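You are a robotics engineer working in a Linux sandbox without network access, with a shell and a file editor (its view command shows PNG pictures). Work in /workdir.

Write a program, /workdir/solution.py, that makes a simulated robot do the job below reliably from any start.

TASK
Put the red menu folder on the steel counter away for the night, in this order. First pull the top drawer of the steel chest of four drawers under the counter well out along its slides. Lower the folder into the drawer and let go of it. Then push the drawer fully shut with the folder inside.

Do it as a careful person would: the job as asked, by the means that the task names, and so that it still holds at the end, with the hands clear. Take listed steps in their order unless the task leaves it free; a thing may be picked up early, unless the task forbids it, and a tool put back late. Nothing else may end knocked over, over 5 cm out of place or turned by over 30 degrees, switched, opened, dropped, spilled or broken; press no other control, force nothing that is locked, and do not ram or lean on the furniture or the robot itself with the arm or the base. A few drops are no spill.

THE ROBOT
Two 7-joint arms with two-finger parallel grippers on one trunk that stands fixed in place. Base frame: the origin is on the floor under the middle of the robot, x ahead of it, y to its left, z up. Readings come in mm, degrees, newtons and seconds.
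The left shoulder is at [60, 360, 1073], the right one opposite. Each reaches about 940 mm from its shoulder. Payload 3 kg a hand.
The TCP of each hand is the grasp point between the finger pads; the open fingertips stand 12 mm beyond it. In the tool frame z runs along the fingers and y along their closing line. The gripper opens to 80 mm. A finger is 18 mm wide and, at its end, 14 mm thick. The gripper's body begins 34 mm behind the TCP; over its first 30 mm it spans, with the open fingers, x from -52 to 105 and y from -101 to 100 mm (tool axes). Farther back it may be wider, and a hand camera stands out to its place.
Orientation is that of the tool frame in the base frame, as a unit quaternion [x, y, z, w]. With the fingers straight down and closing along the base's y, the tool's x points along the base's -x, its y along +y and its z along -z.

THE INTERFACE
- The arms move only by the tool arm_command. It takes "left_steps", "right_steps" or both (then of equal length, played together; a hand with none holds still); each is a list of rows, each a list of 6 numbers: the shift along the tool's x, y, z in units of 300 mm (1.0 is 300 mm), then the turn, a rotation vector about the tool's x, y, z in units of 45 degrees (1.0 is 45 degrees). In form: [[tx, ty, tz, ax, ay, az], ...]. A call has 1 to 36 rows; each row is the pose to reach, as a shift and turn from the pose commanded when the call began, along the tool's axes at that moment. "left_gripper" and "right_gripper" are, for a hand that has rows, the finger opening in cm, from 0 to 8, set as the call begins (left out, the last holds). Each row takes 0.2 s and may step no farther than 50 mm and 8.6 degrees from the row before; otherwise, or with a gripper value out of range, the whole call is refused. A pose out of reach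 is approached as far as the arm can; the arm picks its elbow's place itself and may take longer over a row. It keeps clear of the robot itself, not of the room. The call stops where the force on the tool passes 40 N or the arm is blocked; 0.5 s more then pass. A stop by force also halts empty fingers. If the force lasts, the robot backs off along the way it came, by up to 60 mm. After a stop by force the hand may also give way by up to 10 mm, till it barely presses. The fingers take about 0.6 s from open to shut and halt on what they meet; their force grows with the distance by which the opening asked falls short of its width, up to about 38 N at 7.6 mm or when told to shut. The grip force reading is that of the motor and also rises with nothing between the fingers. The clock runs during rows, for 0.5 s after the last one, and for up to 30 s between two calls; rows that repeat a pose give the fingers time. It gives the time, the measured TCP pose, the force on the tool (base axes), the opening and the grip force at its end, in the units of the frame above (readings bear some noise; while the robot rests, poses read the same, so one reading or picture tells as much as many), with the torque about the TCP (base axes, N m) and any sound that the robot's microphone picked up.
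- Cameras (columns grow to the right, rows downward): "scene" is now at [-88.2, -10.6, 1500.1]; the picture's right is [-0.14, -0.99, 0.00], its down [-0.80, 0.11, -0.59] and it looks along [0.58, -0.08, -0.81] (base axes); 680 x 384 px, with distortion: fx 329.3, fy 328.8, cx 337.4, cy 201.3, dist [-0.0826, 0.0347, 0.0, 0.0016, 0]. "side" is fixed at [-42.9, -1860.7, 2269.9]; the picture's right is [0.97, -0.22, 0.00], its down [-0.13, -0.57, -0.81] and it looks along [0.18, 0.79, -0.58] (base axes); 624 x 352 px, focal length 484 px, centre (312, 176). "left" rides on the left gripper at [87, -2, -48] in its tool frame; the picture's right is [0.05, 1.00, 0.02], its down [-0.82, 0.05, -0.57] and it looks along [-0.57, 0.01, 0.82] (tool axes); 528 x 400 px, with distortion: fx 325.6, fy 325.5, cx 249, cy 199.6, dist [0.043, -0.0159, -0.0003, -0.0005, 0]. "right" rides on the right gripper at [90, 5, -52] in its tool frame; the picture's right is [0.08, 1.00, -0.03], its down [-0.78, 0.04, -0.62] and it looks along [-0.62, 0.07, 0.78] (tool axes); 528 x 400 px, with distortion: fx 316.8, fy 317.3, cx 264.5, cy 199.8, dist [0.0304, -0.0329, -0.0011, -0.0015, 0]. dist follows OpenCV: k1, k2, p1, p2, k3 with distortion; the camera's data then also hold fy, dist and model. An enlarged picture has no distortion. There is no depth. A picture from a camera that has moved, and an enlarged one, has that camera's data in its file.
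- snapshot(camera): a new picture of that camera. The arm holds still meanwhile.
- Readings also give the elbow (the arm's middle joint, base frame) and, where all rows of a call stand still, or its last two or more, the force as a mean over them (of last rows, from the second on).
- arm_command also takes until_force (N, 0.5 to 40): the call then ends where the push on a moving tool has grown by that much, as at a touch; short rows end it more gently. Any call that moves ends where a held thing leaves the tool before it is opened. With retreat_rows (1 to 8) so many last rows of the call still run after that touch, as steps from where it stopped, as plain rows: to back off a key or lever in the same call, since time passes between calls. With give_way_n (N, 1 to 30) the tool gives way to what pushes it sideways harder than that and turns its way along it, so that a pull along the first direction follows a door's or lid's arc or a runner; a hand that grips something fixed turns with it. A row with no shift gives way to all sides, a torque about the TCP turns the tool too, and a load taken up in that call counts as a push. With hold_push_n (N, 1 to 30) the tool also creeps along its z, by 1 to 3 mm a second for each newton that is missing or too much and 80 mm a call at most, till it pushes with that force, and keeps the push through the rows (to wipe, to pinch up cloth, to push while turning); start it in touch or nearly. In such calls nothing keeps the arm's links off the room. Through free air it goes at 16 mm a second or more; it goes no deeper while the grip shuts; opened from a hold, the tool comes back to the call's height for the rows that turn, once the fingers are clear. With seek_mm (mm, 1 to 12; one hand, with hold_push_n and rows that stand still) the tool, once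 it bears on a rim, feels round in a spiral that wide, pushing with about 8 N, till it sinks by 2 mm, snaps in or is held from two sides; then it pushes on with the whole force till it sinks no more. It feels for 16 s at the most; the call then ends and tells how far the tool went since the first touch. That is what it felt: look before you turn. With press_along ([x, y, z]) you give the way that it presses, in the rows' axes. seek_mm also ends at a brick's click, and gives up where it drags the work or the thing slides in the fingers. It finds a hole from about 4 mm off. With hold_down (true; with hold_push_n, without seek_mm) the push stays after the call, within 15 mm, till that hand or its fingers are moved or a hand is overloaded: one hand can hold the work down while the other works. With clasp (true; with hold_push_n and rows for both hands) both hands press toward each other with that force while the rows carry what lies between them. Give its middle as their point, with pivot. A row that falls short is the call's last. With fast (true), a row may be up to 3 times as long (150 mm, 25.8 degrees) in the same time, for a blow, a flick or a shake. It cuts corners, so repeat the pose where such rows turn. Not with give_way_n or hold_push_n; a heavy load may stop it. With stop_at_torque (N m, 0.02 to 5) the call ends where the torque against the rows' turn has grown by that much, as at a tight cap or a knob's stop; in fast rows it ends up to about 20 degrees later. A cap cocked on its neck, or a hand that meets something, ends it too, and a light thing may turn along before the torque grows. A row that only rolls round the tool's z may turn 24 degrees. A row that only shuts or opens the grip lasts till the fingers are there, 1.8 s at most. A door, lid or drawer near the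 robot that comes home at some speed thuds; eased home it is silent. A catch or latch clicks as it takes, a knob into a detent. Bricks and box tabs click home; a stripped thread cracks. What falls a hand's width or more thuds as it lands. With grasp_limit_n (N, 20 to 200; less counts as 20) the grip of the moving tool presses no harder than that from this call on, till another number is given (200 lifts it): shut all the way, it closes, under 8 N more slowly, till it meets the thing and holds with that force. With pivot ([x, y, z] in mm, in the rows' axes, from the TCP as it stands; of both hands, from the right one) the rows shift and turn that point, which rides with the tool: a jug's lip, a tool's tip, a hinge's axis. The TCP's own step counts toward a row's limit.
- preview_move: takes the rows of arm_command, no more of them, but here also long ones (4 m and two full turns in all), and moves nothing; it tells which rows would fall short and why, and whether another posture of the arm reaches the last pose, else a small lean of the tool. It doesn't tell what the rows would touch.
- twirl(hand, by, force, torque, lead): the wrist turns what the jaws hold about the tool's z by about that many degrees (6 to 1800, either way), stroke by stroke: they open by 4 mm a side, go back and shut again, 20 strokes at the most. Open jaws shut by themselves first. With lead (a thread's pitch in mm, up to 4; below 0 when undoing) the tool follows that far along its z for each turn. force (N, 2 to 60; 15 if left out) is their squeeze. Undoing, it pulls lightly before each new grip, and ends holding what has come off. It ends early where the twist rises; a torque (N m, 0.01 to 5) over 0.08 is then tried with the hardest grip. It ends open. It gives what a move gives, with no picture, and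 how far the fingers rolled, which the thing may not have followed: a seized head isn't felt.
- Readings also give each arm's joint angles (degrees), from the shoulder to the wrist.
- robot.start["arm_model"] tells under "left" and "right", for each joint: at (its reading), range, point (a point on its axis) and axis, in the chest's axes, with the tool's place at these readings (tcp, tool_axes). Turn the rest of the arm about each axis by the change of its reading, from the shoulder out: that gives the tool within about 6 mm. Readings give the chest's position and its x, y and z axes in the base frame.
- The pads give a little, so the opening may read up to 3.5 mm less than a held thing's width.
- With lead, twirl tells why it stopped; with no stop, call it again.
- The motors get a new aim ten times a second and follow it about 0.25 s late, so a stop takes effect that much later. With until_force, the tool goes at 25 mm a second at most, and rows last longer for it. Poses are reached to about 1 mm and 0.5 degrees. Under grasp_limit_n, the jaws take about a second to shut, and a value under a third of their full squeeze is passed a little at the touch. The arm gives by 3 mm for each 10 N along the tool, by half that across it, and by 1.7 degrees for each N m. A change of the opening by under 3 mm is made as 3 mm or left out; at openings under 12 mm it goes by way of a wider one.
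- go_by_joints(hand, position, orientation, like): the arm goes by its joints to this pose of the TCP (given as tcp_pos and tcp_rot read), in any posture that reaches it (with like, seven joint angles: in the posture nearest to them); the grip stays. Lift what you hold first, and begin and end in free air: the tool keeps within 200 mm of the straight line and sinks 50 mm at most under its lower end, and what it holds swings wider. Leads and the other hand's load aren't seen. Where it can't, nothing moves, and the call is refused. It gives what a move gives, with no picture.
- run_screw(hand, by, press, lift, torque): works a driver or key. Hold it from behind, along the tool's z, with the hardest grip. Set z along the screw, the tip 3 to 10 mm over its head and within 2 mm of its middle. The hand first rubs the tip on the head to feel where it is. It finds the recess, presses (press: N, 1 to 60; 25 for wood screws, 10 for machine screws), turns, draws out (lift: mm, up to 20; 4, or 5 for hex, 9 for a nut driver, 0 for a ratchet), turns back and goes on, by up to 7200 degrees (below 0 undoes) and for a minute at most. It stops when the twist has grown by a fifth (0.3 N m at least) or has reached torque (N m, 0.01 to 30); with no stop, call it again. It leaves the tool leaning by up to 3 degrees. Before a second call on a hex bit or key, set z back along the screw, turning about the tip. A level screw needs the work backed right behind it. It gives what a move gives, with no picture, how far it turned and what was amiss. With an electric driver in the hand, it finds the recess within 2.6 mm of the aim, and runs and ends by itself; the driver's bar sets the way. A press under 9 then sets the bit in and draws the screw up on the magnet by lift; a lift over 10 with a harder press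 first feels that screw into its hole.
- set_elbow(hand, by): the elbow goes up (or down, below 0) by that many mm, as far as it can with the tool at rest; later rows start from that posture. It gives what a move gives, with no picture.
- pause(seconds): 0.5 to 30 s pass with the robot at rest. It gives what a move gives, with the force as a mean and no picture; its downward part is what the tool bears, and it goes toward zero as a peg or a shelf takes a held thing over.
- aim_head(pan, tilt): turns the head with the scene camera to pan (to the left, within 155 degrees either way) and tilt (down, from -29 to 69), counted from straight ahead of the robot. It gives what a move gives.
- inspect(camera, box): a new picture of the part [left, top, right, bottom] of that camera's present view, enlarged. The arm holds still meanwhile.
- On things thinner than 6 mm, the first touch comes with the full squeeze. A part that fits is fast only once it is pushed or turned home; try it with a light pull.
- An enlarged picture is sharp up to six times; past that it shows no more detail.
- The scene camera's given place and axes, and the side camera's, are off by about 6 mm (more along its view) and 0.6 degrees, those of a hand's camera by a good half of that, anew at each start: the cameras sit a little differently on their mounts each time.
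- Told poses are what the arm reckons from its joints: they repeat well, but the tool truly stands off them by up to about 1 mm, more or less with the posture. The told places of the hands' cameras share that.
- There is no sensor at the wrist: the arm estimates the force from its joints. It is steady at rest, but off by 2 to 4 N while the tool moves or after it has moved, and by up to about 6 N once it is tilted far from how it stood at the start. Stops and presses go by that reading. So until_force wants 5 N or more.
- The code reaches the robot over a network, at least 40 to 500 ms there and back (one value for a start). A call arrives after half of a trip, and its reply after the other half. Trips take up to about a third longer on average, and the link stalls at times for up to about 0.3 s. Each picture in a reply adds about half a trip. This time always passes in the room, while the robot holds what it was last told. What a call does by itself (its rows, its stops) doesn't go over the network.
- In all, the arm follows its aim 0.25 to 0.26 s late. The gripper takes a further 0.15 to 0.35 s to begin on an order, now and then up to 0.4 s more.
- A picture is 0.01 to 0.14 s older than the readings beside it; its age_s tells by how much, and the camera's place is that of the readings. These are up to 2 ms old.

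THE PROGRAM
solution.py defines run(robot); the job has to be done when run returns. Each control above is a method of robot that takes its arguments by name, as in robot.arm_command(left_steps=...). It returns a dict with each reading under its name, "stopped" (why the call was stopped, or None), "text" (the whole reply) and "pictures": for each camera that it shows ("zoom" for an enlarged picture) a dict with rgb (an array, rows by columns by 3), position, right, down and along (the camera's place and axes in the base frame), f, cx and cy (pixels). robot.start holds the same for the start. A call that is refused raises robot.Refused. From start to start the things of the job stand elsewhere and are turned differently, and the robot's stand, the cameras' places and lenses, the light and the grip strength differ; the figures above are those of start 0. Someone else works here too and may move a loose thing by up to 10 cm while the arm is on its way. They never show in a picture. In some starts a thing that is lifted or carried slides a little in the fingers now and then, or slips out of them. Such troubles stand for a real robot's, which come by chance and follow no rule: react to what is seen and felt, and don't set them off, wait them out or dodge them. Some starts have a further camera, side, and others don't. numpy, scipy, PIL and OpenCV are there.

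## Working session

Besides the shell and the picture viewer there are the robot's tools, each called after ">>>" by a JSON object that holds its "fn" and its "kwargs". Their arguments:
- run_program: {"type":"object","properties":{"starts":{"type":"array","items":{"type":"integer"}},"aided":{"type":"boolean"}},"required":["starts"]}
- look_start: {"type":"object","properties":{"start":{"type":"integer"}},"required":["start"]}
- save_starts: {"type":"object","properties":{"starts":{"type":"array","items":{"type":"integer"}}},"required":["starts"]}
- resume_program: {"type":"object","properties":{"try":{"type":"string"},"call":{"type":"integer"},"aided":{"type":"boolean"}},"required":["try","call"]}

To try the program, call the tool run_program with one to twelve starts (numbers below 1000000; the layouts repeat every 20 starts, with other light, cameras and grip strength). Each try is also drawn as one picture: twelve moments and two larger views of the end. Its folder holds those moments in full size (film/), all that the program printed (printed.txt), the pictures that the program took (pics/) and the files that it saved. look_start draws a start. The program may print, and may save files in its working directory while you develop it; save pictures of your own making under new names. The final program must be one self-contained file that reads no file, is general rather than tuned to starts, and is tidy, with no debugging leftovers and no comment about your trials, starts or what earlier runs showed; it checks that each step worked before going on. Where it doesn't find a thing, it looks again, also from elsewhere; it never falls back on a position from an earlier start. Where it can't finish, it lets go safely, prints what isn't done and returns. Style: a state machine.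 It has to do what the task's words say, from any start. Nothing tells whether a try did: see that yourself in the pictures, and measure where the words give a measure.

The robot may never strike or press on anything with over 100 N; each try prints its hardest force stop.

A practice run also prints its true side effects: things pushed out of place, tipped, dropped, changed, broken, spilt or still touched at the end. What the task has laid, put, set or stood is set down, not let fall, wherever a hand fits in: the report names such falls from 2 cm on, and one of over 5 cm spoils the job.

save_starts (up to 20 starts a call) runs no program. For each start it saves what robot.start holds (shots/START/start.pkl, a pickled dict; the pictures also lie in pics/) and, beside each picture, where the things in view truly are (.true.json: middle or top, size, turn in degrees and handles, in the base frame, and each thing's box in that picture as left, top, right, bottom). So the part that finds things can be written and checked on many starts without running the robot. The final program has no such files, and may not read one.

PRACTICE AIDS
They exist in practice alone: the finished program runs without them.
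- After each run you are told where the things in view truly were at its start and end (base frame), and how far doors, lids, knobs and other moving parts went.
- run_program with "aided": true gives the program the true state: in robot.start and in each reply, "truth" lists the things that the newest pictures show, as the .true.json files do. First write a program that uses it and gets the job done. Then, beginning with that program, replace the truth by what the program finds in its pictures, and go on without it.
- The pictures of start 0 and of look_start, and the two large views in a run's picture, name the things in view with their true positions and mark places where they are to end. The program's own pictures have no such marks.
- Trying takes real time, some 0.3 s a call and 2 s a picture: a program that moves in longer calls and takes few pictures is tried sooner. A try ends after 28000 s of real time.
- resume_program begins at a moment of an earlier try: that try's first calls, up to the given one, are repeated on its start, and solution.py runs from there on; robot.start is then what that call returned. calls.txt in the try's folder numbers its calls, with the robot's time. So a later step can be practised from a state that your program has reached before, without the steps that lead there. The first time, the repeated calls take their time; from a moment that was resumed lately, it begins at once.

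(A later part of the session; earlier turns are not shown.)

```bash
cd /workdir/dev && cat p_vision.py
```

```text
"""Put the menu folder away in the top drawer under the bar counter.

The right hand does the work while the left one stays out of the way. Lengths are in mm
and angles in degrees. Places are given in the counter's frame: n into the counter from
its front edge, u to the left from the middle of the chest, z up from the counter top.
"""
from dataclasses import dataclass, replace

import cv2
import numpy as np
from scipy.optimize import least_squares
from scipy.spatial.transform import Rotation

UP = np.array([0.0, 0.0, 1.0])

# The furniture. A shut drawer's handle lies plumb under the counter's edge.
COUNTER_HEIGHT = 860.0      # roughly; the real one is measured
COUNTER_THICKNESS = 40.0
HANDLE_Z = -132.6           # the top drawer's handle
HANDLE_PITCH = 178.0        # from one handle down to the next
HANDLE_BAR = 12.0
PANEL_N = 46.0              # middle of the drawer's front panel, behind its handle
PANEL_THICKNESS = 23.0
PANEL_HALF_WIDTH = 305.0
RIM_Z = -52.0
FLOOR_Z = -202.0
INSIDE_N = (58.0, 609.0)    # the drawer's inside, behind its handle
INSIDE_HALF_WIDTH = 280.0
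TOOLS_U = 60.0              # the bar tools lie in the drawer to the left of this line
POLISHER_U = 5.0            # the glass polisher stands to the left of this line
GLASSES_U = -275.0          # the glasses stand to the right of this line
FOLDER_SIZE = (286.0, 203.0)    # roughly; the real one is measured
FOLDER_THICKNESS = 21.0

# The robot.
PLATFORM_X = 172.0          # front edge of the plate that bears the arms
RIGHT_SHOULDER = np.array([60.0, -360.0, 1073.0])
PARK = {"left": np.array([360.0, 480.0, 1220.0]), "right": np.array([400.0, -420.0, 1220.0])}
PALM = 34.0                 # behind the TCP
# Joint angles that pick the arm's posture: at rest, with the fingers down and the camera
# outward or forward, and with the fingers toward the chest.
AT_REST = [2, -38, -8, 134, -5, 85, -4]
DOWN_CAMERA_RIGHT = [30, -5, 15, 140, -10, 40, -40]
DOWN_CAMERA_FAR = [10, -10, 12, 130, -15, 40, -145]
FINGERS_FORWARD = [28, 0, 10, 138, -115, 42, 46]

# The way the job is done.
CLEAR_Z = 130.0             # the arm changes its posture this high, in front of the counter
HANDOVER_OPENING = 200.0    # up to here the drawer is moved by its handle, beyond by its front panel
FULL_OPENING = 400.0
OVERHANG = 64.0             # of the folder over the counter's edge, to take it by its faces
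DEEP_GRIP = 30.0            # the TCP lies this far inside the folder's edge for carrying
EDGE_GRIP = 2.0             # and this far for laying it down
LANDING_N = -32.0           # its far edge goes down here, clear of the counter
LANDING_PITCH = 50.0        # so steep that it stays put while the fingers slide along it
SHUT_TOLERANCE = 12.0       # how well the shut drawer's place is known
MAX_SETBACKS = 6
MAX_STEPS = 90


class Trouble(Exception):
    """A step did not work out."""


# -------------------------------------------------------------------------- geometry

def sin(angle):
    return np.sin(np.radians(angle))


def cos(angle):
    return np.cos(np.radians(angle))


def unit(vector):
    return vector / np.linalg.norm(vector)


def turn_z(angle):
    return Rotation.from_euler("z", angle, degrees=True).as_matrix()


class Frame:
    """A level frame: its origin in the base frame and the heading of its n axis."""

    def __init__(self, origin, yaw):
        self.origin, self.yaw = np.array(origin, float), float(yaw)
        self.axes = turn_z(yaw)
        self.n, self.u = self.axes[:, 0], self.axes[:, 1]

    def at(self, n, u, z):
        return self.origin + self.axes @ np.array([n, u, z], float)

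    def local(self, points):
        return (np.asarray(points) - self.origin) @ self.axes

    def tool(self, pitch, camera, yaw=0.0):
        """Tool axes: fingers into the counter, pitched down, the camera on the given side."""
        z = np.array([cos(pitch), 0.0, -sin(pitch)])
        far = np.array([sin(pitch), 0.0, cos(pitch)])
        x = np.array({"left": [0.0, 1.0, 0.0], "right": [0.0, -1.0, 0.0], "far": far, "near": -far}[camera])
        return self.axes @ turn_z(yaw) @ np.column_stack([x, np.cross(z, x), z])

    def pose(self, n, u, z, pitch, camera, yaw=0.0):
        return self.at(n, u, z), self.tool(pitch, camera, yaw)


@dataclass(frozen=True)
class Folder:
    """The folder lying flat. Its depth is the side that runs most nearly along n."""
    n: float
    u: float
    yaw: float
    depth: float
    breadth: float

    def point(self, along, across=0.0):
        """(n, u) of a point given from the folder's middle, along its depth and to its left."""
        return np.array([self.n, self.u]) + turn_z(self.yaw)[:2, :2] @ [along, across]

    def front(self, inset=0.0, across=0.0):
        return self.point(inset - self.depth / 2, across)

    def half_span(self):
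        """How far it reaches to either side along u."""
        return (self.breadth * cos(self.yaw) + self.depth * abs(sin(self.yaw))) / 2


# ---------------------------------------------------------------------------- vision

class Picture:
    """A picture with its camera's geometry."""

    def __init__(self, data):
        self.rgb = np.asarray(data["rgb"], np.float32)
        self.position = np.array(data["position"], float)
        self.axes = np.array([data["right"], data["down"], data["along"]], float)
        self.focal = np.array([data["f"], data.get("fy", data["f"])], float)
        self.centre = np.array([data["cx"], data["cy"]], float)
        self.dist = np.array(data.get("dist", np.zeros(5)), float)

    def project(self, points):
        """Pixels of base-frame points; far outside the picture for points out of view."""
        seen = (np.asarray(points) - self.position) @ self.axes.T
        depth = np.maximum(seen[..., 2], 1e-3)
        x, y = seen[..., 0] / depth, seen[..., 1] / depth
        r2 = x * x + y * y
        k1, k2, p1, p2, k3 = self.dist
        gain = 1 + r2 * (k1 + r2 * (k2 + r2 * k3))
        pixels = np.stack([x * gain + 2 * p1 * x * y + p2 * (r2 + 2 * x * x),
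                           y * gain + 2 * p2 * x * y + p1 * (r2 + 2 * y * y)], -1) * self.focal + self.centre
        pixels[r2 > 2.5] = -1000.0
        return pixels

    def on_level(self, pixels, height):
        """Where the rays through these pixels meet the level plane at that height."""
        matrix = np.array([[self.focal[0], 0, self.centre[0]], [0, self.focal[1], self.centre[1]], [0, 0, 1]])
        flat = cv2.undistortPoints(np.asarray(pixels, float).reshape(-1, 1, 2), matrix, self.dist)[:, 0]
        rays = np.column_stack([flat, np.ones(len(flat))]) @ self.axes
        return self.position + rays * ((height - self.position[2]) / np.minimum(rays[:, 2:], -1e-3))

    def sample(self, image, points, outside=0.0):
        """Values of an image of this view at a 2-D array of base-frame points."""
        return cv2.remap(image, self.project(points).astype(np.float32), None, cv2.INTER_LINEAR,
                         borderMode=cv2.BORDER_CONSTANT, borderValue=outside)

    def shade(self):
        grey = self.rgb.mean(axis=2)
        return np.log(cv2.GaussianBlur(grey, (0, 0), 0.7) + 0.4 * np.median(grey) + 1.0)

    def contrast(self):
        shade = self.shade()
        return np.tanh(np.hypot(cv2.Sobel(shade, cv2.CV_32F, 1, 0), cv2.Sobel(shade, cv2.CV_32F, 0, 1)))

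    def red_mask(self):
        """What is as red as the folder. Orange does not count."""
        r, g, b = cv2.GaussianBlur(self.rgb, (0, 0), 0.7).transpose(2, 0, 1)
        redness = (r - g - 1.5 * np.maximum(g - b, 0.0)) / (r + g + 20.0)
        strong = redness[redness > 0.2]
        least = 0.6 * np.percentile(strong, 60) if len(strong) >= 100 else np.inf
        return cv2.morphologyEx((redness > least).astype(np.uint8), cv2.MORPH_OPEN, np.ones((3, 3), np.uint8))

    def red_outlines(self):
        """Outlines of the red patches, largest first."""
        outlines = cv2.findContours(self.red_mask(), cv2.RETR_EXTERNAL, cv2.CHAIN_APPROX_NONE)[0]
        return [outline[:, 0] for outline in sorted(outlines, key=cv2.contourArea, reverse=True)
                if cv2.contourArea(outline) > 100]


def plane(origin, down, across, rows, columns):
    """A grid of points on a plane."""
    return origin + rows[:, None, None] * down + columns[None, :, None] * across


def handle_score(contrast, step, width):
    """How much each place of a rectified contrast image looks like the middle of a handle:
    a busy bar along the rows, with plain steel over and under it and beyond both ends."""
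    def mean(length, height, down=0.0, across=0.0):
        size = (2 * int(length / step / 2) + 1, 2 * int(height / step / 2) + 1)
        shift = np.float32([[1, 0, -across / step], [0, 1, -down / step]])
        return cv2.warpAffine(cv2.blur(contrast, size), shift, contrast.shape[::-1], borderMode=cv2.BORDER_REPLICATE)

    bar = np.minimum(mean(80, width, across=-40), mean(80, width, across=40))
    ends = np.maximum(mean(40, width, across=-112), mean(40, width, across=112))
    sides = mean(120, 8, down=-width / 2 - 9) + mean(120, 8, down=width / 2 + 9)
    return (bar + mean(166, width)) / 2 - 0.7 * ends - 0.3 * sides


def find_chest(picture, step=3.0):
    """Roughly find the chest by its column of handles. Gives its frame or None."""
    contrast = picture.contrast()
    span = np.arange(-480.0, 481.0, step)
    middle = np.array([680.0, 0.0, COUNTER_HEIGHT])
    levels = [picture.sample(contrast, plane(middle + UP * (HANDLE_Z - k * HANDLE_PITCH),
                                             np.array([1.0, 0, 0]), np.array([0, 1.0, 0]), span, span))
              for k in range(4)]
    pivot, reach = (len(span) - 1) / 2, int(150 / step)
    best_score, best = 0.5, None
    for yaw in np.arange(-72.0, 73.0, 3.0):
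        warp = cv2.getRotationMatrix2D((pivot, pivot), -yaw, 1.0)
        top, *lower = [handle_score(cv2.warpAffine(level, warp, level.shape), step, 18.0) for level in levels]
        # The top handle may stand out from the others.
        ajar = cv2.dilate(top, np.ones((reach + 3, 1), np.uint8), anchor=(0, reach))
        parts = np.sort([ajar] + [cv2.dilate(score, np.ones((3, 1), np.uint8)) for score in lower], axis=0)
        total = parts[1] + parts[2] + 0.5 * parts[0]
        row, column = np.unravel_index(np.argmax(total), total.shape)
        if total[row, column] > best_score:
            best_score = total[row, column]
            best = Frame(Frame(middle, yaw).at(span[row], span[column], 0), yaw)
    return best


def square_up(pictures, frame, span):
    """The frame, turned by up to span degrees so that the furniture's long edges run along u."""
    shades = [picture.shade() for picture in pictures]
    yaws = frame.yaw + np.linspace(-span, span, 33)
    sharpness = np.zeros(len(yaws))
    for i, yaw in enumerate(yaws):
        trial = Frame(frame.origin, yaw)
        for picture, shade in zip(pictures, shades):
            centre = trial.at(0, 0, -80)
            grid = plane(centre, unit(np.cross(trial.u, centre - picture.position)), trial.u,
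                         np.arange(-170.0, 170.0, 1.0), np.arange(-280.0, 281.0, 4.0))
            slope = np.nan_to_num(np.diff(picture.sample(shade, grid, np.nan), axis=0))
            sharpness[i] += np.sum(slope.mean(axis=1) ** 2)
    weights = np.maximum(sharpness - 0.9 * sharpness.max(), 0.0) + 1e-12
    return Frame(frame.origin, np.average(yaws, weights=weights))


def spot_handle(picture, frame, expected, direction, span):
    """Look for a handle within span of its expected middle, along that direction and somewhat
    to either side. Gives the middle, or None."""
    slant = np.linalg.norm(np.cross(direction, unit(expected - picture.position)))
    rows, columns = np.arange(-span - 40.0, span + 41.0), np.arange(-190.0, 191.0)
    contrast = picture.sample(picture.contrast(), plane(expected, direction, frame.u, rows, columns))
    score = cv2.GaussianBlur(handle_score(contrast, 1.0, 14.0 / slant), (0, 0), 1.5)[40:-40, 135:-135]
    row, column = np.unravel_index(np.argmax(score), score.shape)
    if score[row, column] < 0.1:
        return None
    return expected + rows[40 + row] * direction + columns[135 + column] * frame.u


class RedPatch:
    """A red patch in a picture, taken for the folder lying flat at the given level."""

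    def __init__(self, picture, outline, frame, level):
        self.top = level + FOLDER_THICKNESS
        height, width = picture.rgb.shape[:2]
        self.points = frame.local(picture.on_level(outline, frame.origin[2] + self.top))[:, :2]
        self.true_edge = np.all((outline > 1) & (outline < [width - 2, height - 2]), axis=1)
        self.eye = frame.local(picture.position)
        self.shrink = (self.eye[2] - self.top) / (self.eye[2] - level)
        self.area = cv2.contourArea(self.points.astype(np.float32))

    def sight_at(self, z):
        """(n, u) where the lines of sight to the outline pass that height."""
        return (self.eye[:2] + (self.points - self.eye[:2]) * (self.eye[2] - z) / (self.eye[2] - self.top)).T

    def keep_to_drawer(self, opening, margin=18.0):
        """Leave out the reflections on the side walls, and mark where the front panel or the counter
        cuts the view. Gives False if the patch shows in front of those two."""
        rim_n, rim_u = self.sight_at(RIM_Z)
        view = np.minimum(rim_n + opening - INSIDE_N[0], -self.sight_at(-COUNTER_THICKNESS)[0])
        on_floor = np.abs(self.points[:, 1]) < INSIDE_HALF_WIDTH - margin
        self.true_edge &= (view > margin) & (np.abs(rim_u) < INSIDE_HALF_WIDTH - margin)
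        self.points, self.true_edge = self.points[on_floor], self.true_edge[on_floor]
        return np.mean(view < -3.0 * margin) < 0.1

    def outside(self, folder):
        """How far each point of the outline lies outside that folder's silhouette."""
        axes = turn_z(folder.yaw)[:2, :2]
        points, eye = (self.points - folder.point(0.0)) @ axes, (self.eye[:2] - folder.point(0.0)) @ axes
        half = np.array([folder.depth, folder.breadth]) / 2
        low = np.minimum(-half, eye + (-half - eye) * self.shrink)
        high = np.maximum(half, eye + (half - eye) * self.shrink)
        return np.maximum(low - points, points - high).max(axis=1)

    def fit(self):
        """The folder that explains the patch, or None."""
        if not 0.4 < self.area / np.prod(FOLDER_SIZE) < 1.6 or self.true_edge.sum() < 50:
            return None
        centre, _, angle = cv2.minAreaRect(self.points.astype(np.float32))
        fits = []
        for size in (np.array(FOLDER_SIZE), np.array(FOLDER_SIZE[::-1])):
            def misfit(values):
                return np.r_[self.outside(Folder(*values))[self.true_edge], np.repeat((values[3:] - size) / 8, 10)]
            fit = least_squares(misfit, [*centre, (angle + 45) % 90 - 45, *size], loss="soft_l1")
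            fits.append(least_squares(misfit, fit.x, loss="cauchy", f_scale=2.0))
        folder = Folder(*min(fits, key=lambda fit: fit.cost).x)
        outside = self.outside(folder)
        size_error = np.abs(np.sort([folder.depth, folder.breadth])[::-1] / FOLDER_SIZE - 1).max()
        sound = np.mean(np.abs(outside[self.true_edge]) < 6) > 0.6 and np.mean(outside > 12) < 0.1
        return folder if sound and size_error < 0.12 else None


def folder_on_counter(picture, frame):
    """The folder lying flat on the counter, or None."""
    for outline in picture.red_outlines()[:3]:
        folder = RedPatch(picture, outline, frame, 0.0).fit()
        if folder and -10 < folder.n < 450 and abs(folder.u) < 600:
            return folder
    return None


def lies_in_drawer(picture, frame, opening):
    """Whether the folder lies flat on the floor of the open drawer."""
    for outline in picture.red_outlines()[:3]:
        patch = RedPatch(picture, outline, frame, FLOOR_Z)
        folder = patch.keep_to_drawer(opening) and patch.fit()
        if folder and abs(folder.u) + folder.half_span() < INSIDE_HALF_WIDTH + 25:
            return True
    return False


def still_there(picture, frame, folder, tolerance, share):
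    """Whether that share of the folder's outline fits the place on the counter where it was seen before."""
    outlines = picture.red_outlines()
    if not outlines:
        return False
    patch = RedPatch(picture, outlines[0], frame, 0.0)
    outside = patch.outside(folder)
    fitting = np.abs(outside[patch.true_edge]) < tolerance
    return np.mean(outside > tolerance) < 0.12 and fitting.sum() > share * len(fitting)


def grip_depth(picture, position, axes, thickness):
    """How far inside the folder's edge the TCP lies, or None. The hand's camera sees that edge
    as a band, whose width tells its distance."""
    mask = picture.red_mask().astype(np.float32)
    slopes = np.linspace(-0.7, 0.7, 561)
    depths = []
    for angle in range(38, 61, 2):
        ray = cos(angle) * axes[:, 2] - sin(angle) * axes[:, 0]
        red = picture.sample(mask, picture.position + ray + slopes[None, :, None] * axes[:, 1])[0] > 0.5
        ends = np.flatnonzero(np.diff(np.r_[False, red, False]))
        width = np.max(ends[1::2] - ends[::2], initial=0) * (slopes[1] - slopes[0])
        if width > 0.1:
            depths.append((position - picture.position - ray * thickness / width) @ axes[:, 2])
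    return np.median(depths) if len(depths) >= 6 else None
```

```bash
cd /workdir/dev && cat p_arm.py; cat ../runs/046_start3/log.txt | cut -c1-220 | head -150
```

```text
# ---------------------------------------------------------------------------- motion

def between(start, goals, step, turn):
    """Poses from the start through the goals, no farther apart than step and turn."""
    poses = []
    for (position, axes), (goal, goal_axes) in zip([start, *goals], goals):
        spin = Rotation.from_matrix(goal_axes @ axes.T).as_rotvec()
        count = int(max(np.linalg.norm(goal - position) / step, np.degrees(np.linalg.norm(spin)) / turn)) + 1
        poses += [(position + (goal - position) * part, Rotation.from_rotvec(spin * part).as_matrix() @ axes)
                  for part in np.arange(1, count + 1) / count]
    return poses


def along_fingers(poses, distance):
    """The poses, each moved by that distance along its tool's z."""
    return [(position + distance * axes[:, 2], axes) for position, axes in poses]


class Arm:
    """One arm. A pose is the TCP's position with the tool's axes, in the base frame."""

    def __init__(self, robot, hand):
        self.robot, self.hand = robot, hand
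        self.read(robot.start)

    def read(self, reply):
        self.position = np.array(reply[f"{self.hand}_tcp_pos"], float)
        self.axes = Rotation.from_quat(reply[f"{self.hand}_tcp_rot"]).as_matrix()
        self.width = reply[f"{self.hand}_gripper_width"]
        self.stopped = reply.get("stopped")

    def shifted(self, shift):
        return self.position + shift, self.axes

    def ahead(self, distance):
        return self.shifted(distance * self.axes[:, 2])

    def command(self, poses, opening=None, **options):
        options[f"{self.hand}_steps"] = [
            [*((position - self.position) @ self.axes / 300.0),
             *(np.degrees(Rotation.from_matrix(self.axes.T @ axes).as_rotvec()) / 45.0)] for position, axes in poses]
        if opening is not None:
            options[f"{self.hand}_gripper"] = opening / 10.0
        self.read(self.robot.arm_command(**options))

    def grip(self, opening, **options):
        """Open or shut the fingers in place; gives their opening afterwards."""
        self.command([self.ahead(0.0)] * 3, opening, **options)
        return self.width

    def follow(self, *goals, step=35.0, turn=5.5, slack=12.0, **options):
        """Move through the goals. Gives False if something stopped the arm on the way."""
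        poses = between((self.position, self.axes), goals, step, turn)
        for first in range(0, len(poses), 36):
            part = poses[first:first + 36]
            self.command(part, **options)
            if self.stopped:
                return False
            position, axes = part[-1]
            twist = np.degrees(Rotation.from_matrix(axes @ self.axes.T).magnitude())
            if np.linalg.norm(position - self.position) > slack or twist > slack / 4:
                raise Trouble(f"the {self.hand} hand fell short of its goal")
        return True

    def move(self, *goals, **options):
        if not self.follow(*goals, **options):
            raise Trouble(f"the {self.hand} hand was stopped: {self.stopped}")

    def touch(self, goal, step=1.5, force=6.0):
        """Creep toward the goal; gives whether the hand met something."""
        return not self.follow(goal, step=step, slack=np.inf, until_force=force)

    def swing(self, pose, posture):
        """Go by the joints, through free air, to a pose in the given posture."""
        position, axes = pose
        self.read(self.robot.go_by_joints(hand=self.hand, position=position.tolist(), like=posture,
                                          orientation=Rotation.from_matrix(axes).as_quat().tolist()))
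        if self.stopped:
            raise Trouble(f"the {self.hand} arm was stopped: {self.stopped}")

    def rest_pose(self):
        """Beside the trunk, out of the scene camera's view of the work."""
        return Frame(PARK[self.hand], 0.0).pose(0, 0, 0, 90, "near")


def within_reach(position, axes):
    """Whether the right arm reaches that pose, going by the distance from shoulder to wrist."""
    fingers = axes[:, 2]
    flange = position - 207.0 * fingers - RIGHT_SHOULDER
    along = flange @ fingers
    return np.hypot(along, np.linalg.norm(flange - along * fingers) - 88.0) < 700.0


def plan_slide(folder, longest):
    """Places of the folder on its way to overhang the counter's edge, squared up.

    It goes sideways first where it must, to pass between the polisher and the glasses,
    and turns no faster than it follows two fingertips that press on it."""
    places, last_n = [folder], folder.n - longest
    while True:
        yaw = folder.yaw - np.clip(folder.yaw, -1.0, 1.0)
        folder = replace(folder, yaw=yaw)
        leftmost = POLISHER_U - 10.0 - folder.half_span()
        goal_u = min(max(folder.u, GLASSES_U + folder.half_span()), leftmost)
        sideways = np.clip(goal_u - folder.u, -5.0, 5.0)
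        to_go = min(folder.front()[0] + OVERHANG, folder.n - last_n)
        pull = np.clip(to_go, -1.0, 1.0) * min(abs(to_go), np.sqrt(25.0 - sideways ** 2))
        if np.hypot(sideways, pull) < 1.0 or len(places) > 70:
            return places
        folder = replace(folder, n=folder.n - pull, u=folder.u + sideways)
        places.append(folder)
STATE clear_view
    1 t4 L 15 [-245.4  506.5  360.3] pitch 90 F [ 1.3 -2.2  0. ] w 80.2 g 0.1 q [  3 -45 -17 135 -12  89  -9]    
    2 t6 R  9 [-309.3 -393.1  359.4] pitch 90 F [ 0.2 -0.4  1. ] w 80.2 g 0.1 q [ -1 -39  -7 133  -4  86  -6]    
STATE look_around
    3 aim_head {'pan': 0, 'tilt': 50}  folder [ 241.9 -164.7   10.4] yaw 12 tilt 0 size [284.0, 203.0, 21.0] drawer 31.9
    4 snapshot {'camera': 'scene'}  folder [ 241.9 -164.7   10.4] yaw 12 tilt 0 size [284.0, 203.0, 21.0] drawer 31.9
  => frame err [-0.4 -4.6  0.4] yaw err -0.83 opening None
STATE measure_chest
    5 go_by_joints   folder [ 241.9 -164.7   10.4] yaw 12 tilt 0 size [284.0, 203.0, 21.0] drawer 31.9
    6 t12 R  3 [ -82.4 -123.4  130.5] pitch 55 F [-2.1  0.3 -0.1] w 80.2 g 0.1 q [ 60   6 -40 137 -45   6 -31] {'right_gripper': 8.0}   
    7 snapshot {'camera': 'right'}  folder [ 241.9 -164.7   10.4] yaw 12 tilt 0 size [284.0, 203.0, 21.0] drawer 31.9
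  => from above: own frame [ -29.    11.  -132.6] true frame [ -29.3    6.9 -132.2]
    8 t15 R 10 [-144.6  -37.  -104.9] pitch 24 F [-2.5 -1.6 -0.1] w 80.2 g 0.1 q [  85   50  -39  124 -107   35   86]    
    9 snapshot {'camera': 'right'}  folder [ 241.9 -164.7   10.4] yaw 12 tilt 0 size [284.0, 203.0, 21.0] drawer 31.9
  => frame err [-2.4 -0.7  3.6] yaw err -0.13 opening 27.782798402775466
STATE open_drawer
   10 t17 R  6 [ -68.1    0.4 -123. ] pitch 9 F [-3.3 -0.5 -1.9] w 46.0 g 0.0 q [  82   64  -39  110 -124   46  100] {'right_gripper': 4.6}   D31.9
   11 t19 R  4 [ -33.3   -0.8 -128.1] pitch 9 F [-4.1  0.6  0.1] w 46.0 g 0.1 q [  78   67  -38  104 -126   44  100] {'until_force': 15.0}   D31.9
   12 t21 R  3 [ -32.2   -1.1 -132.5] pitch 9 F [-2.9  0.4 -5.1] w 11.8 g 43.5 q [  78   67  -38  103 -126   44  100] {'give_way_n': 3.0, 'right_gripper': 0.0}   D30.2
   13 t23 R  6 [ -48.    -1.  -132.4] pitch 11 F [ 0.8 -1.8 -2.2] w 11.8 g 44.3 q [  79   66  -38  106 -127   44  100]    D46.2
   14 t27 R 15 [-205.5   -0.6 -130.7] pitch 32 F [-1.1 -4.1 -4.2] w 11.8 g 44.1 q [  88   47  -36  127 -128   31   98]    D202.9
   15 t29 R  3 [-205.4   -0.6 -130.7] pitch 32 F [-1.1 -1.2 -0.7] w 45.6 g 0.1 q [  88   47  -36  127 -128   31   98] {'right_gripper': 4.6}   D202.8
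   16 t31 R  8 [-292.7    1.2  -28. ] pitch 40 F [-1.7 -0.5 -1.4] w 45.6 g 0.0 q [ 102   20  -48  146 -116   27   76]    D202.8
   17 t34 R 12 [-155.4   -0.6  -27.7] pitch 90 F [-1.3 -0.7  0.4] w 63.8 g 0.0 q [ 41  25  -3 124   3  31 -61] {'right_gripper': 6.4}   D202.8
   18 t36 R  6 [-156.7   -0.9  -68.4] pitch 90 F [-0.2  0.5  0.1] w 63.8 g 0.0 q [ 40  30  -2 123   3  27 -61] {'until_force': 12.0}   D202.8
   19 t38 R  3 [-156.5   -0.7  -68.6] pitch 90 F [0.3 0.5 0.2] w 23.2 g 44.3 q [ 40  30  -2 123   3  27 -61] {'right_gripper': 0.0}   D201.7
   20 t41 R 14 [-356.5   -0.3  -68.6] pitch 90 F [-1.5 -2.3 -0.9] w 23.2 g 44.3 q [ 54  15  -1 154   2  11 -46]    D401.7
   21 t43 R  3 [-356.6   -0.2  -68.5] pitch 90 F [-0.8 -0.9 -0.8] w 63.8 g 0.0 q [ 55  15  -2 153   2  12 -45] {'right_gripper': 6.4}   D401.8
   22 t46 R  9 [-185.9    0.2  129.2] pitch 90 F [-0.5 -2.4 -1.1] w 63.8 g 0.0 q [ 46   5  -7 126   1  50 -58]    D401.8
   23 go_by_joints   folder [ 241.9 -164.7   10.4] yaw 12 tilt 0 size [284.0, 203.0, 21.0] drawer 401.8
  => frame err [-2.4 -0.7 -0.4] yaw err -0.13 opening 400.07507544998464
STATE take_stock
   24 snapshot {'camera': 'scene'}  folder [ 241.9 -164.7   10.4] yaw 12 tilt 0 size [284.0, 203.0, 21.0] drawer 401.8
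  => seen opening 396 believed 400
  => in drawer False (384, 680, 3)
STATE find_folder
   25 go_by_joints   folder [ 241.9 -164.7   10.4] yaw 12 tilt 0 size [284.0, 203.0, 21.0] drawer 401.8
   26 t54 R  6 [  96.2 -173.3  269.8] pitch 50 F [-1.3  0.1  0.3] w 80.2 g 0.0 q [  20   17   -4  102  -14   22 -160] {'right_gripper': 8.0}   
   27 snapshot {'camera': 'right'}  folder [ 241.9 -164.7   10.4] yaw 12 tilt 0 size [284.0, 203.0, 21.0] drawer 401.8
  => folder [ 244.  -159.2] yaw 13.2 size 204.5 287.5
STATE slide_folder
   28 t57 R  6 [ 228.1 -160.5  112.1] pitch 60 F [-0.4 -1.7 -0.3] w 80.2 g 0.0 q [  13   58    5   54   -8   38 -174]    
   29 snapshot {'camera': 'right'}  folder [ 241.9 -164.7   10.4] yaw 12 tilt 0 size [284.0, 203.0, 21.0] drawer 401.8
   30 t58 R  2 [ 226.8 -161.1   46.6] pitch 60 F [-1.1 -0.6 -0.7] w 80.2 g 0.0 q [  13   62    5   55   -9   32 -173]    
   31 t61 R 14 [ 226.8 -161.    36.9] pitch 60 F [-1.2 -0.8  0.9] w 80.2 g 0.1 q [  12   64    5   54   -9   32 -174] {'until_force': 6.0} row 11 (right hand): the force on the tool changed by as much as was asked  
   32 t62 R  3 [ 227.3 -160.7   36.8] pitch 60 F [-4.  -1.3  9.1] w 80.2 g 0.1 q [  12   64    5   54   -9   32 -174] {'hold_push_n': 10.0}   
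   33 t70 R 36 [  56.8 -146.9   36.9] pitch 60 F [ 1.2 -2.5  8.7] w 80.2 g 0.1 q [  29   33  -13  110  -20   10 -141] {'hold_push_n': 10.0}   
   34 t72 R  8 [  19.6 -147.    36.6] pitch 60 F [ 4.4 -1.5  9.5] w 80.2 g 0.1 q [  34   29  -17  118  -23    7 -136] {'hold_push_n': 10.0}   
   35 t73 R  3 [  18.5 -147.1  129.9] pitch 60 F [-1.3  0.8 -1.3] w 80.2 g 0.1 q [  30   18  -12  117  -21   18 -141]    
STATE find_folder
   36 t75 R  6 [ -88.6 -145.6  269.9] pitch 50 F [-1.7  0.4 -1.5] w 80.2 g 0.1 q [  33  -12  -12  136  -36   19 -136] {'right_gripper': 8.0}   
   37 snapshot {'camera': 'right'}  folder [  35.9 -152.8   10.4] yaw 1 tilt 0 size [284.0, 203.0, 21.0] drawer 401.8
  => folder [  37.4 -148.5] yaw 2.0 size 204.3 287.2
STATE take_folder
   38 t77 R  4 [-102.5 -153.   269.4] pitch 70 F [ 0.1 -0.9 -0.4] w 80.2 g 0.2 q [  40  -11  -17  128  -12   44 -156]    | in tool [ 41.   0. 291.] tilt 0 foot 0 D401.8
   39 go_by_joints   folder [  35.9 -152.8   10.4] yaw 1 tilt 0 size [284.0, 203.0, 21.0] drawer 401.8
   40 snapshot {'camera': 'right'}  folder [  35.9 -152.8   10.4] yaw 1 tilt 0 size [284.0, 203.0, 21.0] drawer 401.8
   41 t85 R  8 [ -94.8 -151.5   10. ] pitch -0 F [-2.9 -0.3 -0.2] w 60.0 g 0.0 q [  43   27  -14  143 -157   78   92] {'right_gripper': 6.0}   | in tool [  6.  -0. 131.] tilt 0 foot 0 D401.8
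   42 t86 R  4 [ -64.4 -152.7   10.4] pitch 0 F [-4.2 -0.2 -0.7] w 60.0 g 0.1 q [  42   29  -14  138 -159   75   92] {'until_force': 10.0}   | in tool [  3.  -0. 100.] tilt 0 foot 0 D401.8
   43 snapshot {'camera': 'right'}  folder [  35.9 -152.8   10.4] yaw 1 tilt 0 size [284.0, 203.0, 21.0] drawer 401.8 opener [-157.  213.] 89
  => grip depth 4.258117809171301
   44 t88 R  4 [ -38.3 -152.2   10.4] pitch 0 F [-2.7 -0.9 -1.1] w 60.0 g 0.1 q [  40   31  -15  133 -160   72   91] {'until_force': 10.0}   | in tool [ 3. -0. 74.] tilt 0 foot 0 D401.8
   45 t90 R  3 [ -38.2 -152.2   10.9] pitch 0 F [-2.3 -0.1 -0.6] w 21.3 g 44.2 q [  40   31  -15  133 -160   72   92] {'right_gripper': 0.0}   | in tool [ 3.  0. 74.] tilt 0 foot 0 D401.8
STATE lower_folder
   46 t94 R 16 [-137.9  -83.6  -48.6] pitch 50 F [-2.1 -0.8 -2.8] w 21.3 g 43.7 q [  38   26  -10  127 -132   14   64]    | in tool [ 3.  0. 74.] tilt 50 foot -191 D401.8
   47 t95 R  3 [-138.2  -83.8  -61.3] pitch 50 F [-2.1 -0.6 -1.1] w 21.3 g 44.3 q [  38   28   -9  126 -134   16   65] {'until_force': 10.0}   | in tool [ 4. -0. 74.] tilt 50 foot -203 D401.8
STATE shorten_grip
   48 t97 R  3 [-138.1  -83.7  -62.3] pitch 50 F [-2.4  0.3 -1. ] w 28.1 g 0.6 q [  37   28   -9  126 -135   16   66] {'right_gripper': 2.83}   | in tool [ 3.  1. 75.] tilt 48 foot -203 D401.7
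   49 t98 R  3 [-144.9  -83.8  -53.8] pitch 50 F [-1.5 -0.9 -2.3] w 28.1 g 0.4 q [  38   26   -9  128 -134   16   65]    | in tool [ 4.  1. 85.] tilt 48 foot -203 D401.7
   50 snapshot {'camera': 'right'}  folder [ -90.4  -87.8 -119.6] yaw 0 tilt 48 size [284.0, 203.0, 21.0] drawer 401.7 opener [-156.  213.] 89
  => grip depth 19.420595426901006
   51 t100 R  5 [-156.5  -84.1  -40.5] pitch 50 F [-0.5 -1.1 -3.4] w 28.1 g 0.4 q [  39   23  -10  131 -132   16   63]    | in tool [  3.   0. 103.] tilt 48 foot -203 D401.7
   52 snapshot {'camera': 'right'}  folder [ -90.3  -86.8 -119.6] yaw 0 tilt 48 size [284.0, 203.0, 21.0] drawer 401.7 opener [-156.  213.] 89
  => grip depth 1.4408991017278372
   53 t101 R  3 [-156.7  -84.1  -40.6] pitch 50 F [-0.8 -1.4 -3. ] w 20.9 g 44.3 q [  39   23  -10  131 -132   16   63] {'right_gripper': 0.0}   | in tool [  3.  -1. 105.] tilt 49 foot -203 D401.7
STATE lay_folder
   54 t103 R  4 [-141.2  -83.9  -54.9] pitch 37 F [-2.3 -2.2 -3.6] w 20.9 g 43.9 q [  40   26   -8  133 -143   32   77]    | in tool [  4.  -1. 103.] tilt 37 foot -187 D401.7
   55 t104 R  6 [-120.   -84.3  -74.1] pitch 32 F [-1.4 -1.  -2.4] w 20.9 g 43.8 q [  40   31   -7  130 -145   39   80] {'until_force': 10.0}   | in tool [  4.  -1. 103.] tilt 32 foot -193 D401.7
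   56 t106 R  2 [-121.   -84.7  -83.7] pitch 33 F [-0.9 -0.8 -2.9] w 20.9 g 44.5 q [  40   32   -7  130 -146   40   81] {'until_force': 10.0}   | in tool [  4.  -1. 104.] tilt 32 foot -202 D401.7
STATE recover
   57 t113 R 36 [-178.6  -92.   145.1] pitch 39 F [-2.6 -1.  -3.2] w 20.9 g 43.9 q [  40   -9  -12  146 -110   19   34]    | in tool [  3.  -0. 104.] tilt 38 foot 9 D401.7
   58 t119 R 25 [ -66.9 -152.8   10.8] pitch 0 F [-0.9 -2.1 -2.4] w 20.9 g 43.8 q [  45   29  -17  138 -158   74   93]    | in tool [  3.  -0. 104.] tilt 0 foot 0 D401.7
   59 t121 R  3 [ -67.  -152.8   10.8] pitch 0 F [-1.3 -1.6 -0.9] w 50.9 g 0.1 q [  45   29  -17  138 -158   74   93] {'right_gripper': 5.09}   | in tool [  3.  -0. 104.] tilt 0 foot 0 D401.7
   60 t122 R  6 [-121.9 -154.7   10.6] pitch 1 F [-1.7 -1.  -1.7] w 50.9 g 0.1 q [  48   25  -17  148 -156   79   93]    | in tool [  3.  -1. 159.] tilt 0 foot 0 D401.7
   61 t124 R  7 [-123.4 -155.   200. ] pitch 1 F [-3.1 -1.4 -2. ] w 50.9 g 0.2 q [  46  -10  -20  152 -158   55   74]    | in tool [  3. 188. 162.] tilt 0 foot 0 D401.7
   62 go_by_joints   folder [  37.  -152.    10.4] yaw 2 tilt 0 size [284.0, 203.0, 21.0] drawer 401.7
STATE take_stock
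   63 snapshot {'camera': 'scene'}  folder [  37.  -152.    10.4] yaw 2 tilt 0 size [284.0, 203.0, 21.0] drawer 401.7
  => seen opening 396 believed 400
  => in drawer False (384, 680, 3)
STATE find_folder
   64 go_by_joints   folder [  37.  -152.    10.4] yaw 2 tilt 0 size [284.0, 203.0, 21.0] drawer 401.7
   65 t135 R  5 [ -90.5 -158.7  269.6] pitch 50 F [-2.1 -1.2  1.3] w 79.8 g 0.1 q [  14  -13    5  138  -26   17 -144] {'right_gripper': 8.0}   
   66 snapshot {'camera': 'right'}  folder [  37.  -152.    10.4] yaw 2 tilt 0 size [284.0, 203.0, 21.0] drawer 401.7
  => folder [  38.8 -147.3] yaw 2.5 size 204.3 287.3
STATE take_folder
   67 t137 R  4 [-102.6 -153.6  270.4] pitch 70 F [-0.  -2.1  0.8] w 79.8 g 0.0 q [  22  -10    0  128   -7   44 -160]    | in tool [ 42.   0. 292.] tilt 0 foot 0 D401.7
   68 go_by_joints   folder [  37.  -152.    10.4] yaw 2 tilt 0 size [284.0, 203.0, 21.0] drawer 401.7
   69 snapshot {'camera': 'right'}  folder [  37.  -152.    10.4] yaw 2 tilt 0 size [284.0, 203.0, 21.0] drawer 401.7
   70 t145 R  8 [ -93.2 -152.2    9.9] pitch -0 F [-3.3 -1.2 -1.4] w 60.0 g 0.1 q [  43   27  -14  143 -158   78   92] {'right_gripper': 6.0}   | in tool [  6.   0. 130.] tilt 0 foot 0 D401.7
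   71 t147 R  4 [ -63.1 -152.2   10.4] pitch 0 F [-4.  -2.2 -0.7] w 60.0 g 0.1 q [  42   29  -15  138 -159   75   92] {'until_force': 10.0}   | in tool [  3.  -0. 100.] tilt 0 foot 0 D401.7
   72 snapshot {'camera': 'right'}  folder [  37.  -152.    10.4] yaw 2 tilt 0 size [284.0, 203.0, 21.0] drawer 401.7 opener [-156.  213.] 89
  => grip depth 3.733632221783138
   73 t148 R  4 [ -37.3 -151.1   10.4] pitch 0 F [-4.1 -1.1  0.1] w 60.0 g 0.0 q [  41   32  -15  133 -160   72   91] {'until_force': 10.0}   | in tool [ 3. -0. 74.] tilt 0 foot 0 D401.7
   74 t150 R  3 [ -37.  -151.3   10.7] pitch 0 F [-4.8 -1.4  1.1] w 21.3 g 43.6 q [  41   32  -15  133 -160   72   92] {'right_gripper': 0.0}   | in tool [ 3.  0. 74.] tilt 0 foot 0 D401.7
STATE lower_folder
   75 t155 R 16 [-139.5  -83.8  -46.6] pitch 50 F [-1.1 -1.4 -1. ] w 0.0 g 29.8 q [  39   26  -11  127 -132   14   63]  row 16 (right hand): the held thing left the tool; the commanded pose is n  | in tool [  1.  31. 161
STATE recover
   76 t156 R  9 [-139.6  -84.2  -21.4] pitch 50 F [-0.2 -0.8 -1.5] w 0.0 g 29.9 q [  40   22  -13  129 -127   12   58]  row 1 (right hand): the held thing left the tool; the commanded pose is no  | in tool [  0.  48. 182
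STATE recover
   77 t158 R  8 [-140.3  -84.8  199.9] pitch 50 F [-0.7 -1.1 -0.8] w 0.0 g 29.5 q [ 46 -10 -19 142 -60  18 -17]    | in tool [ -1. 190. 352.] tilt 0 foot -203 D401.8
   78 go_by_joints   folder [ -59.9  -85.3 -191.6] yaw -8 tilt 0 size [284.0, 203.0, 21.0] drawer 401.8
STATE take_stock
   79 snapshot {'camera': 'scene'}  folder [ -59.9  -85.3 -191.6] yaw -8 tilt 0 size [284.0, 203.0, 21.0] drawer 401.8
  => seen opening 396 believed 400
  => in drawer True (384, 680, 3)
STATE close_drawer
   80 go_by_joints   folder [ -59.9  -85.3 -191.6] yaw -8 tilt 0 size [284.0, 203.0, 21.0] drawer 401.8 opener [-156.  213.] 89
   81 t164 R  6 [-356.6   -0.7  -27.4] pitch 90 F [-1.1 -0.7  2.3] w 64.2 g 0.1 q [ 38   7  13 155  -5  19 -40] {'right_gripper': 6.4}   D401.8
   82 t166 R  6 [-355.5    0.1  -68.3] pitch 90 F [-1.6 -0.5  2.1] w 64.2 g 0.0 q [ 41  15  10 153 -12  12 -36] {'until_force': 12.0}   D401.8
   83 t168 R  3 [-355.4    0.1  -68.2] pitch 90 F [-1.9 -0.4  3.5] w 23.2 g 44.0 q [ 41  15   9 153 -12  12 -35] {'right_gripper': 0.0}   D400.8
   84 t172 R 14 [-156.9   -0.4  -68. ] pitch 90 F [-1.7 -2.5  0.8] w 23.2 g 43.8 q [ 30  31   7 123  -9  27 -52]    D202.3
   85 t174 R  3 [-156.8    0.3  -68.1] pitch 90 F [-1.5 -0.6  0.6] w 63.8 g 0.1 q [ 30  31   8 123  -8  27 -53] {'right_gripper': 6.4}   D202.3
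   86 t175 R  6 [-187.3   -0.3  129.8] pitch 90 F [ 0.2 -0.9 -0.7] w 63.8 g 0.0 q [ 27   4  13 126  -2  50 -56]    D202.3
   87 go_by_joints   folder [ 139.3  -86.3 -191.6] yaw -8 tilt 0 size [284.0, 203.0, 21.0] drawer 202.3
   88 t181 R  9 [-235.1   -0.3 -113.5] pitch 32 F [-2.5 -0.4 -0.8] w 45.6 g 0.0 q [  35   34   16  138 -131   57   75] {'right_gripper': 4.6}   D202.3
   89 t183 R  4 [-205.4   -0.9 -130.9] pitch 32 F [-1.9  0.6 -0.2] w 45.6 g 0.0 q [  34   38   14  132 -134   56   75] {'until_force': 15.0}   D202.3
   90 t184 R  3 [-205.6   -0.8 -130.5] pitch 32 F [-0.8  0.5  1.9] w 11.8 g 44.1 q [  34   38   14  132 -134   56   74] {'give_way_n': 3.0, 'right_gripper': 0.0}   D202.8
   91 t188 R 15 [ -25.2   -1.2 -132.2] pitch 8 F [-5.3 -4.5  0.7] w 11.8 g 44.4 q [  34   56    6  107 -147   69   76]    D23.9
   92 t192 R 23 [  -1.3   -1.3 -132.4] pitch 8 F [-5.5 -4.7  2.3] w 11.8 g 43.6 q [  33   58    5  102 -148   67   76] {'until_force': 25.0} row 18 (right hand): the force on the tool changed by as much as was asked  D-0
   93 t194 R  6 [  -1.3   -1.3 -132.4] pitch 8 F [-27.3 -10.4  11.2] w 11.8 g 44.2 q [  33   58    5  102 -147   67   75] {'hold_push_n': 28.0}   D-0.0
   94 t196 R  3 [  -1.3   -1.3 -132.4] pitch 8 F [-3.5 -1.3 -1.3] w 45.6 g 0.1 q [  33   58    5  102 -148   67   76] {'right_gripper': 4.6}   D0.0
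   95 t199 R  9 [-83.7   0.8 -31.3] pitch 40 F [-0.7  0.3 -1.6] w 45.6 g 0.0 q [  27   32    9  118 -123   30   52]    D0.0
STATE check_drawer
   96 t201 R  6 [ -82.2 -120.6  129.7] pitch 55 F [-1.4  1.3 -1.8] w 79.8 g 0.0 q [ 13   5   6 135 -55   9 -25] {'right_gripper': 8.0}   D0.0
   97 snapshot {'camera': 'right'}  folder [ 341.6  -86.6 -191.6] yaw -8 tilt 0 size [284.0, 203.0, 21.0] drawer 0.0
  => from above: own frame [   6.     7.  -132.6] true frame [   3.6    6.2 -133. ]
   98 t203 R  3 [-151.8 -119.9  199. ] pitch 55 F [-1.  -1.1 -1. ] w 79.8 g 0.1 q [ 18 -14   7 147 -35  16 -41]    D0.0
   99 go_by_joints   folder [ 341.6  -86.6 -191.6] yaw -8 tilt 0 size [284.0, 203.0, 21.0] drawer 0.0
```

```bash
cd /workdir && cat dev/off.py; ls runs/046_start9 runs/046_start9/pics | head -80; grep -n "STATE\|snapshot\|=>" runs/046_start9/log.txt | cut -c1-160 | sed -n 40,100p; cat dev/hook_rec.py
```

```text
import sys,re,glob,json
sys.path.insert(0,'/workdir/dev')
from common import loadpic,tile
exec(open('/workdir/dev/p_vision.py').read())
np.set_printoptions(precision=1,suppress=True,linewidth=200)
def offframe(d):
    pics=sorted(glob.glob(d+'/pics/*_right.png'))
    sc=Picture(loadpic(sorted(glob.glob(d+'/pics/*_scene.png'))[1]))
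    fr=square_up([sc],find_chest(sc),5.0)
    above,front=[Picture(loadpic(p)) for p in pics[1:3]]
    fa=spot_handle(above,fr,fr.at(-55,0,HANDLE_Z),fr.n,100.)
    fr=square_up([above,front],fr,2.5)
    ff=spot_handle(front,fr,fa,UP,30.)
    nrm=np.cross(fr.u,fa-above.position); h=front.position+(ff-front.position)*((fa-front.position)@nrm)/((ff-front.position)@nrm); n,u,z=fr.local(h)
    second=spot_handle(front,fr,fr.at(0,u,z-HANDLE_PITCH),fr.n,45.)
    return Frame(fr.at(max(fr.local(second)[0],n),u,z-HANDLE_Z),fr.yaw)
runs/046_start9:
calls.txt
film
film.png
log.txt
pics
printed.txt
solution.py

runs/046_start9/pics:
000_left.json
000_left.png
000_right.json
000_right.png
000_scene.json
000_scene.png
000_side.json
000_side.png
005_scene.json
005_scene.png
009_right.json
009_right.png
011_right.json
011_right.png
032_scene.json
032_scene.png
036_right.json
036_right.png
038_right.json
038_right.png
047_right.json
047_right.png
051_right.json
051_right.png
055_right.json
055_right.png
064_right.json
064_right.png
067_right.json
067_right.png
078_scene.json
078_scene.png
081_right.json
081_right.png
084_right.json
084_right.png
086_right.json
086_right.png
088_right.json
088_right.png
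091_right.json
091_right.png
093_right.json
093_right.png
097_scene.json
097_scene.png
100_right.json
100_right.png
102_right.json
102_right.png
105_right.json
105_right.png
107_right.json
107_right.png
109_right.json
109_right.png
112_right.json
112_right.png
115_scene.json
115_scene.png
118_right.json
118_right.png
120_right.json
120_right.png
123_right.json
123_right.png
125_right.json
125_right.png
127_right.json
127_right.png
88:STATE find_folder
91:   63 snapshot {'camera': 'right'}  folder [  13.4  -49.3 -191.6] yaw 0 tilt 0 size [279.0, 206.0, 22.0] drawer 353.5
93:   65 snapshot {'camera': 'right'}  folder [  13.4  -49.3 -191.6] yaw 0 tilt 0 size [279.0, 206.0, 22.0] drawer 353.5
95:   67 snapshot {'camera': 'right'}  folder [  13.4  -49.3 -191.6] yaw 0 tilt 0 size [279.0, 206.0, 22.0] drawer 353.5
97:   69 snapshot {'camera': 'right'}  folder [  13.4  -49.3 -191.6] yaw 0 tilt 0 size [279.0, 206.0, 22.0] drawer 353.5
98:STATE search_drawer
100:   71 snapshot {'camera': 'right'}  folder [  13.4  -49.3 -191.6] yaw 0 tilt 0 size [279.0, 206.0, 22.0] drawer 353.5
101:  => in drawer False (400, 528, 3)
103:   73 snapshot {'camera': 'right'}  folder [  13.4  -49.3 -191.6] yaw 0 tilt 0 size [279.0, 206.0, 22.0] drawer 353.5
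104:  => in drawer False (400, 528, 3)
105:STATE recover
108:STATE take_stock
109:   76 snapshot {'camera': 'scene'}  folder [  13.4  -49.3 -191.6] yaw 0 tilt 0 size [279.0, 206.0, 22.0] drawer 353.5
110:  => seen opening 350 believed 358
111:  => in drawer True (384, 680, 3)
112:STATE find_folder
115:   79 snapshot {'camera': 'right'}  folder [  13.4  -49.3 -191.6] yaw 0 tilt 0 size [279.0, 206.0, 22.0] drawer 353.5
117:   81 snapshot {'camera': 'right'}  folder [  13.4  -49.3 -191.6] yaw 0 tilt 0 size [279.0, 206.0, 22.0] drawer 353.5
119:   83 snapshot {'camera': 'right'}  folder [  13.4  -49.3 -191.6] yaw 0 tilt 0 size [279.0, 206.0, 22.0] drawer 353.5
121:   85 snapshot {'camera': 'right'}  folder [  13.4  -49.3 -191.6] yaw 0 tilt 0 size [279.0, 206.0, 22.0] drawer 353.5
122:STATE search_drawer
124:   87 snapshot {'camera': 'right'}  folder [  13.4  -49.3 -191.6] yaw 0 tilt 0 size [279.0, 206.0, 22.0] drawer 353.5
125:  => in drawer False (400, 528, 3)
127:   89 snapshot {'camera': 'right'}  folder [  13.4  -49.3 -191.6] yaw 0 tilt 0 size [279.0, 206.0, 22.0] drawer 353.5
128:  => in drawer False (400, 528, 3)
129:STATE recover
132:STATE take_stock
133:   92 snapshot {'camera': 'scene'}  folder [  13.4  -49.3 -191.6] yaw 0 tilt 0 size [279.0, 206.0, 22.0] drawer 353.5
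134:  => seen opening 350 believed 358
135:  => in drawer True (384, 680, 3)
136:STATE find_folder
139:   95 snapshot {'camera': 'right'}  folder [  13.4  -49.3 -191.6] yaw 0 tilt 0 size [279.0, 206.0, 22.0] drawer 353.5
141:   97 snapshot {'camera': 'right'}  folder [  13.4  -49.3 -191.6] yaw 0 tilt 0 size [279.0, 206.0, 22.0] drawer 353.5
143:   99 snapshot {'camera': 'right'}  folder [  13.4  -49.3 -191.6] yaw 0 tilt 0 size [279.0, 206.0, 22.0] drawer 353.5
145:  101 snapshot {'camera': 'right'}  folder [  13.4  -49.3 -191.6] yaw 0 tilt 0 size [279.0, 206.0, 22.0] drawer 353.5
146:STATE search_drawer
148:  103 snapshot {'camera': 'right'}  folder [  13.4  -49.3 -191.6] yaw 0 tilt 0 size [279.0, 206.0, 22.0] drawer 353.5
149:  => in drawer False (400, 528, 3)
151:  105 snapshot {'camera': 'right'}  folder [  13.4  -49.3 -191.6] yaw 0 tilt 0 size [279.0, 206.0, 22.0] drawer 353.5
152:  => in drawer False (400, 528, 3)
153:STATE recover
156:STATE take_stock
157:  108 snapshot {'camera': 'scene'}  folder [  13.4  -49.3 -191.6] yaw 0 tilt 0 size [279.0, 206.0, 22.0] drawer 353.5
158:  => seen opening 350 believed 358
159:  => in drawer True (384, 680, 3)
160:STATE find_folder
163:  111 snapshot {'camera': 'right'}  folder [  13.4  -49.3 -191.6] yaw 0 tilt 0 size [279.0, 206.0, 22.0] drawer 353.5
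165:  113 snapshot {'camera': 'right'}  folder [  13.4  -49.3 -191.6] yaw 0 tilt 0 size [279.0, 206.0, 22.0] drawer 353.5
167:  115 snapshot {'camera': 'right'}  folder [  13.4  -49.3 -191.6] yaw 0 tilt 0 size [279.0, 206.0, 22.0] drawer 353.5
169:  117 snapshot {'camera': 'right'}  folder [  13.4  -49.3 -191.6] yaw 0 tilt 0 size [279.0, 206.0, 22.0] drawer 353.5
170:STATE search_drawer
172:  119 snapshot {'camera': 'right'}  folder [  13.4  -49.3 -191.6] yaw 0 tilt 0 size [279.0, 206.0, 22.0] drawer 353.5
173:  => in drawer False (400, 528, 3)
175:  121 snapshot {'camera': 'right'}  folder [  13.4  -49.3 -191.6] yaw 0 tilt 0 size [279.0, 206.0, 22.0] drawer 353.5
176:  => in drawer False (400, 528, 3)
177:STATE recover
180:STATE take_stock
181:  124 snapshot {'camera': 'scene'}  folder [  13.4  -49.3 -191.6] yaw 0 tilt 0 size [279.0, 206.0, 22.0] drawer 353.5
182:  => seen opening 350 believed 358
183:  => in drawer True (384, 680, 3)
184:STATE find_folder

# test hooks by layout: put back (deep), put back (edge), blind head camera, slip over the counter
def _kind(self): return {69: 'deep', -51: 'slip', -11: 'blind', 6: 'edge', -117: 'blindfall', 18: 'edge', 19: 'edge'}[int(round(self.robot.true.origin[1]))]
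_done = []
def _hook(name, kind):
    f = getattr(Job, name)
    def g(self):
        if _kind(self) == kind and not _done:
            _done.append(1); raise Trouble('test')
        return f(self)
    g.__name__ = name; setattr(Job, name, g)
_hook('shorten_grip', 'deep'); _hook('release_folder', 'edge')
_lid = lies_in_drawer
def lies_in_drawer(p, fr, o):
    r = _lid(p, fr, o); log('  => in drawer', r, p.rgb.shape)
    return r and not ('blind' in _kind(_job[0]) and p.rgb.shape[1] > 600)
_carry = Job.carry
def _carry2(self, *goals):
    if _done or _kind(self) not in ('slip', 'blindfall'): return _carry(self, *goals)
    _done.append(1); arm = self.arm
    poses = between((arm.position, arm.axes), goals, 30., 5.5); k = 7 if _kind(self) == 'slip' else 11
    arm.command(poses[:k]); arm.command(poses[k:k + 3], opening=arm.width + 25); arm.grip(0)
    raise Trouble('test slip')
Job.carry = _carry2
```

```bash
cd /workdir && python - <<'E'
from PIL import Image
ims=[Image.open(f'runs/046_start9/pics/{n}.png') for n in ('091_right','093_right','097_scene')]
W=sum(i.width for i in ims); o=Image.new('RGB',(W,400)); x=0
for i in ims: o.paste(i,(x,0)); x+=i.width
o.save('/tmp/v.png')
E
```

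```text
(no output)
```

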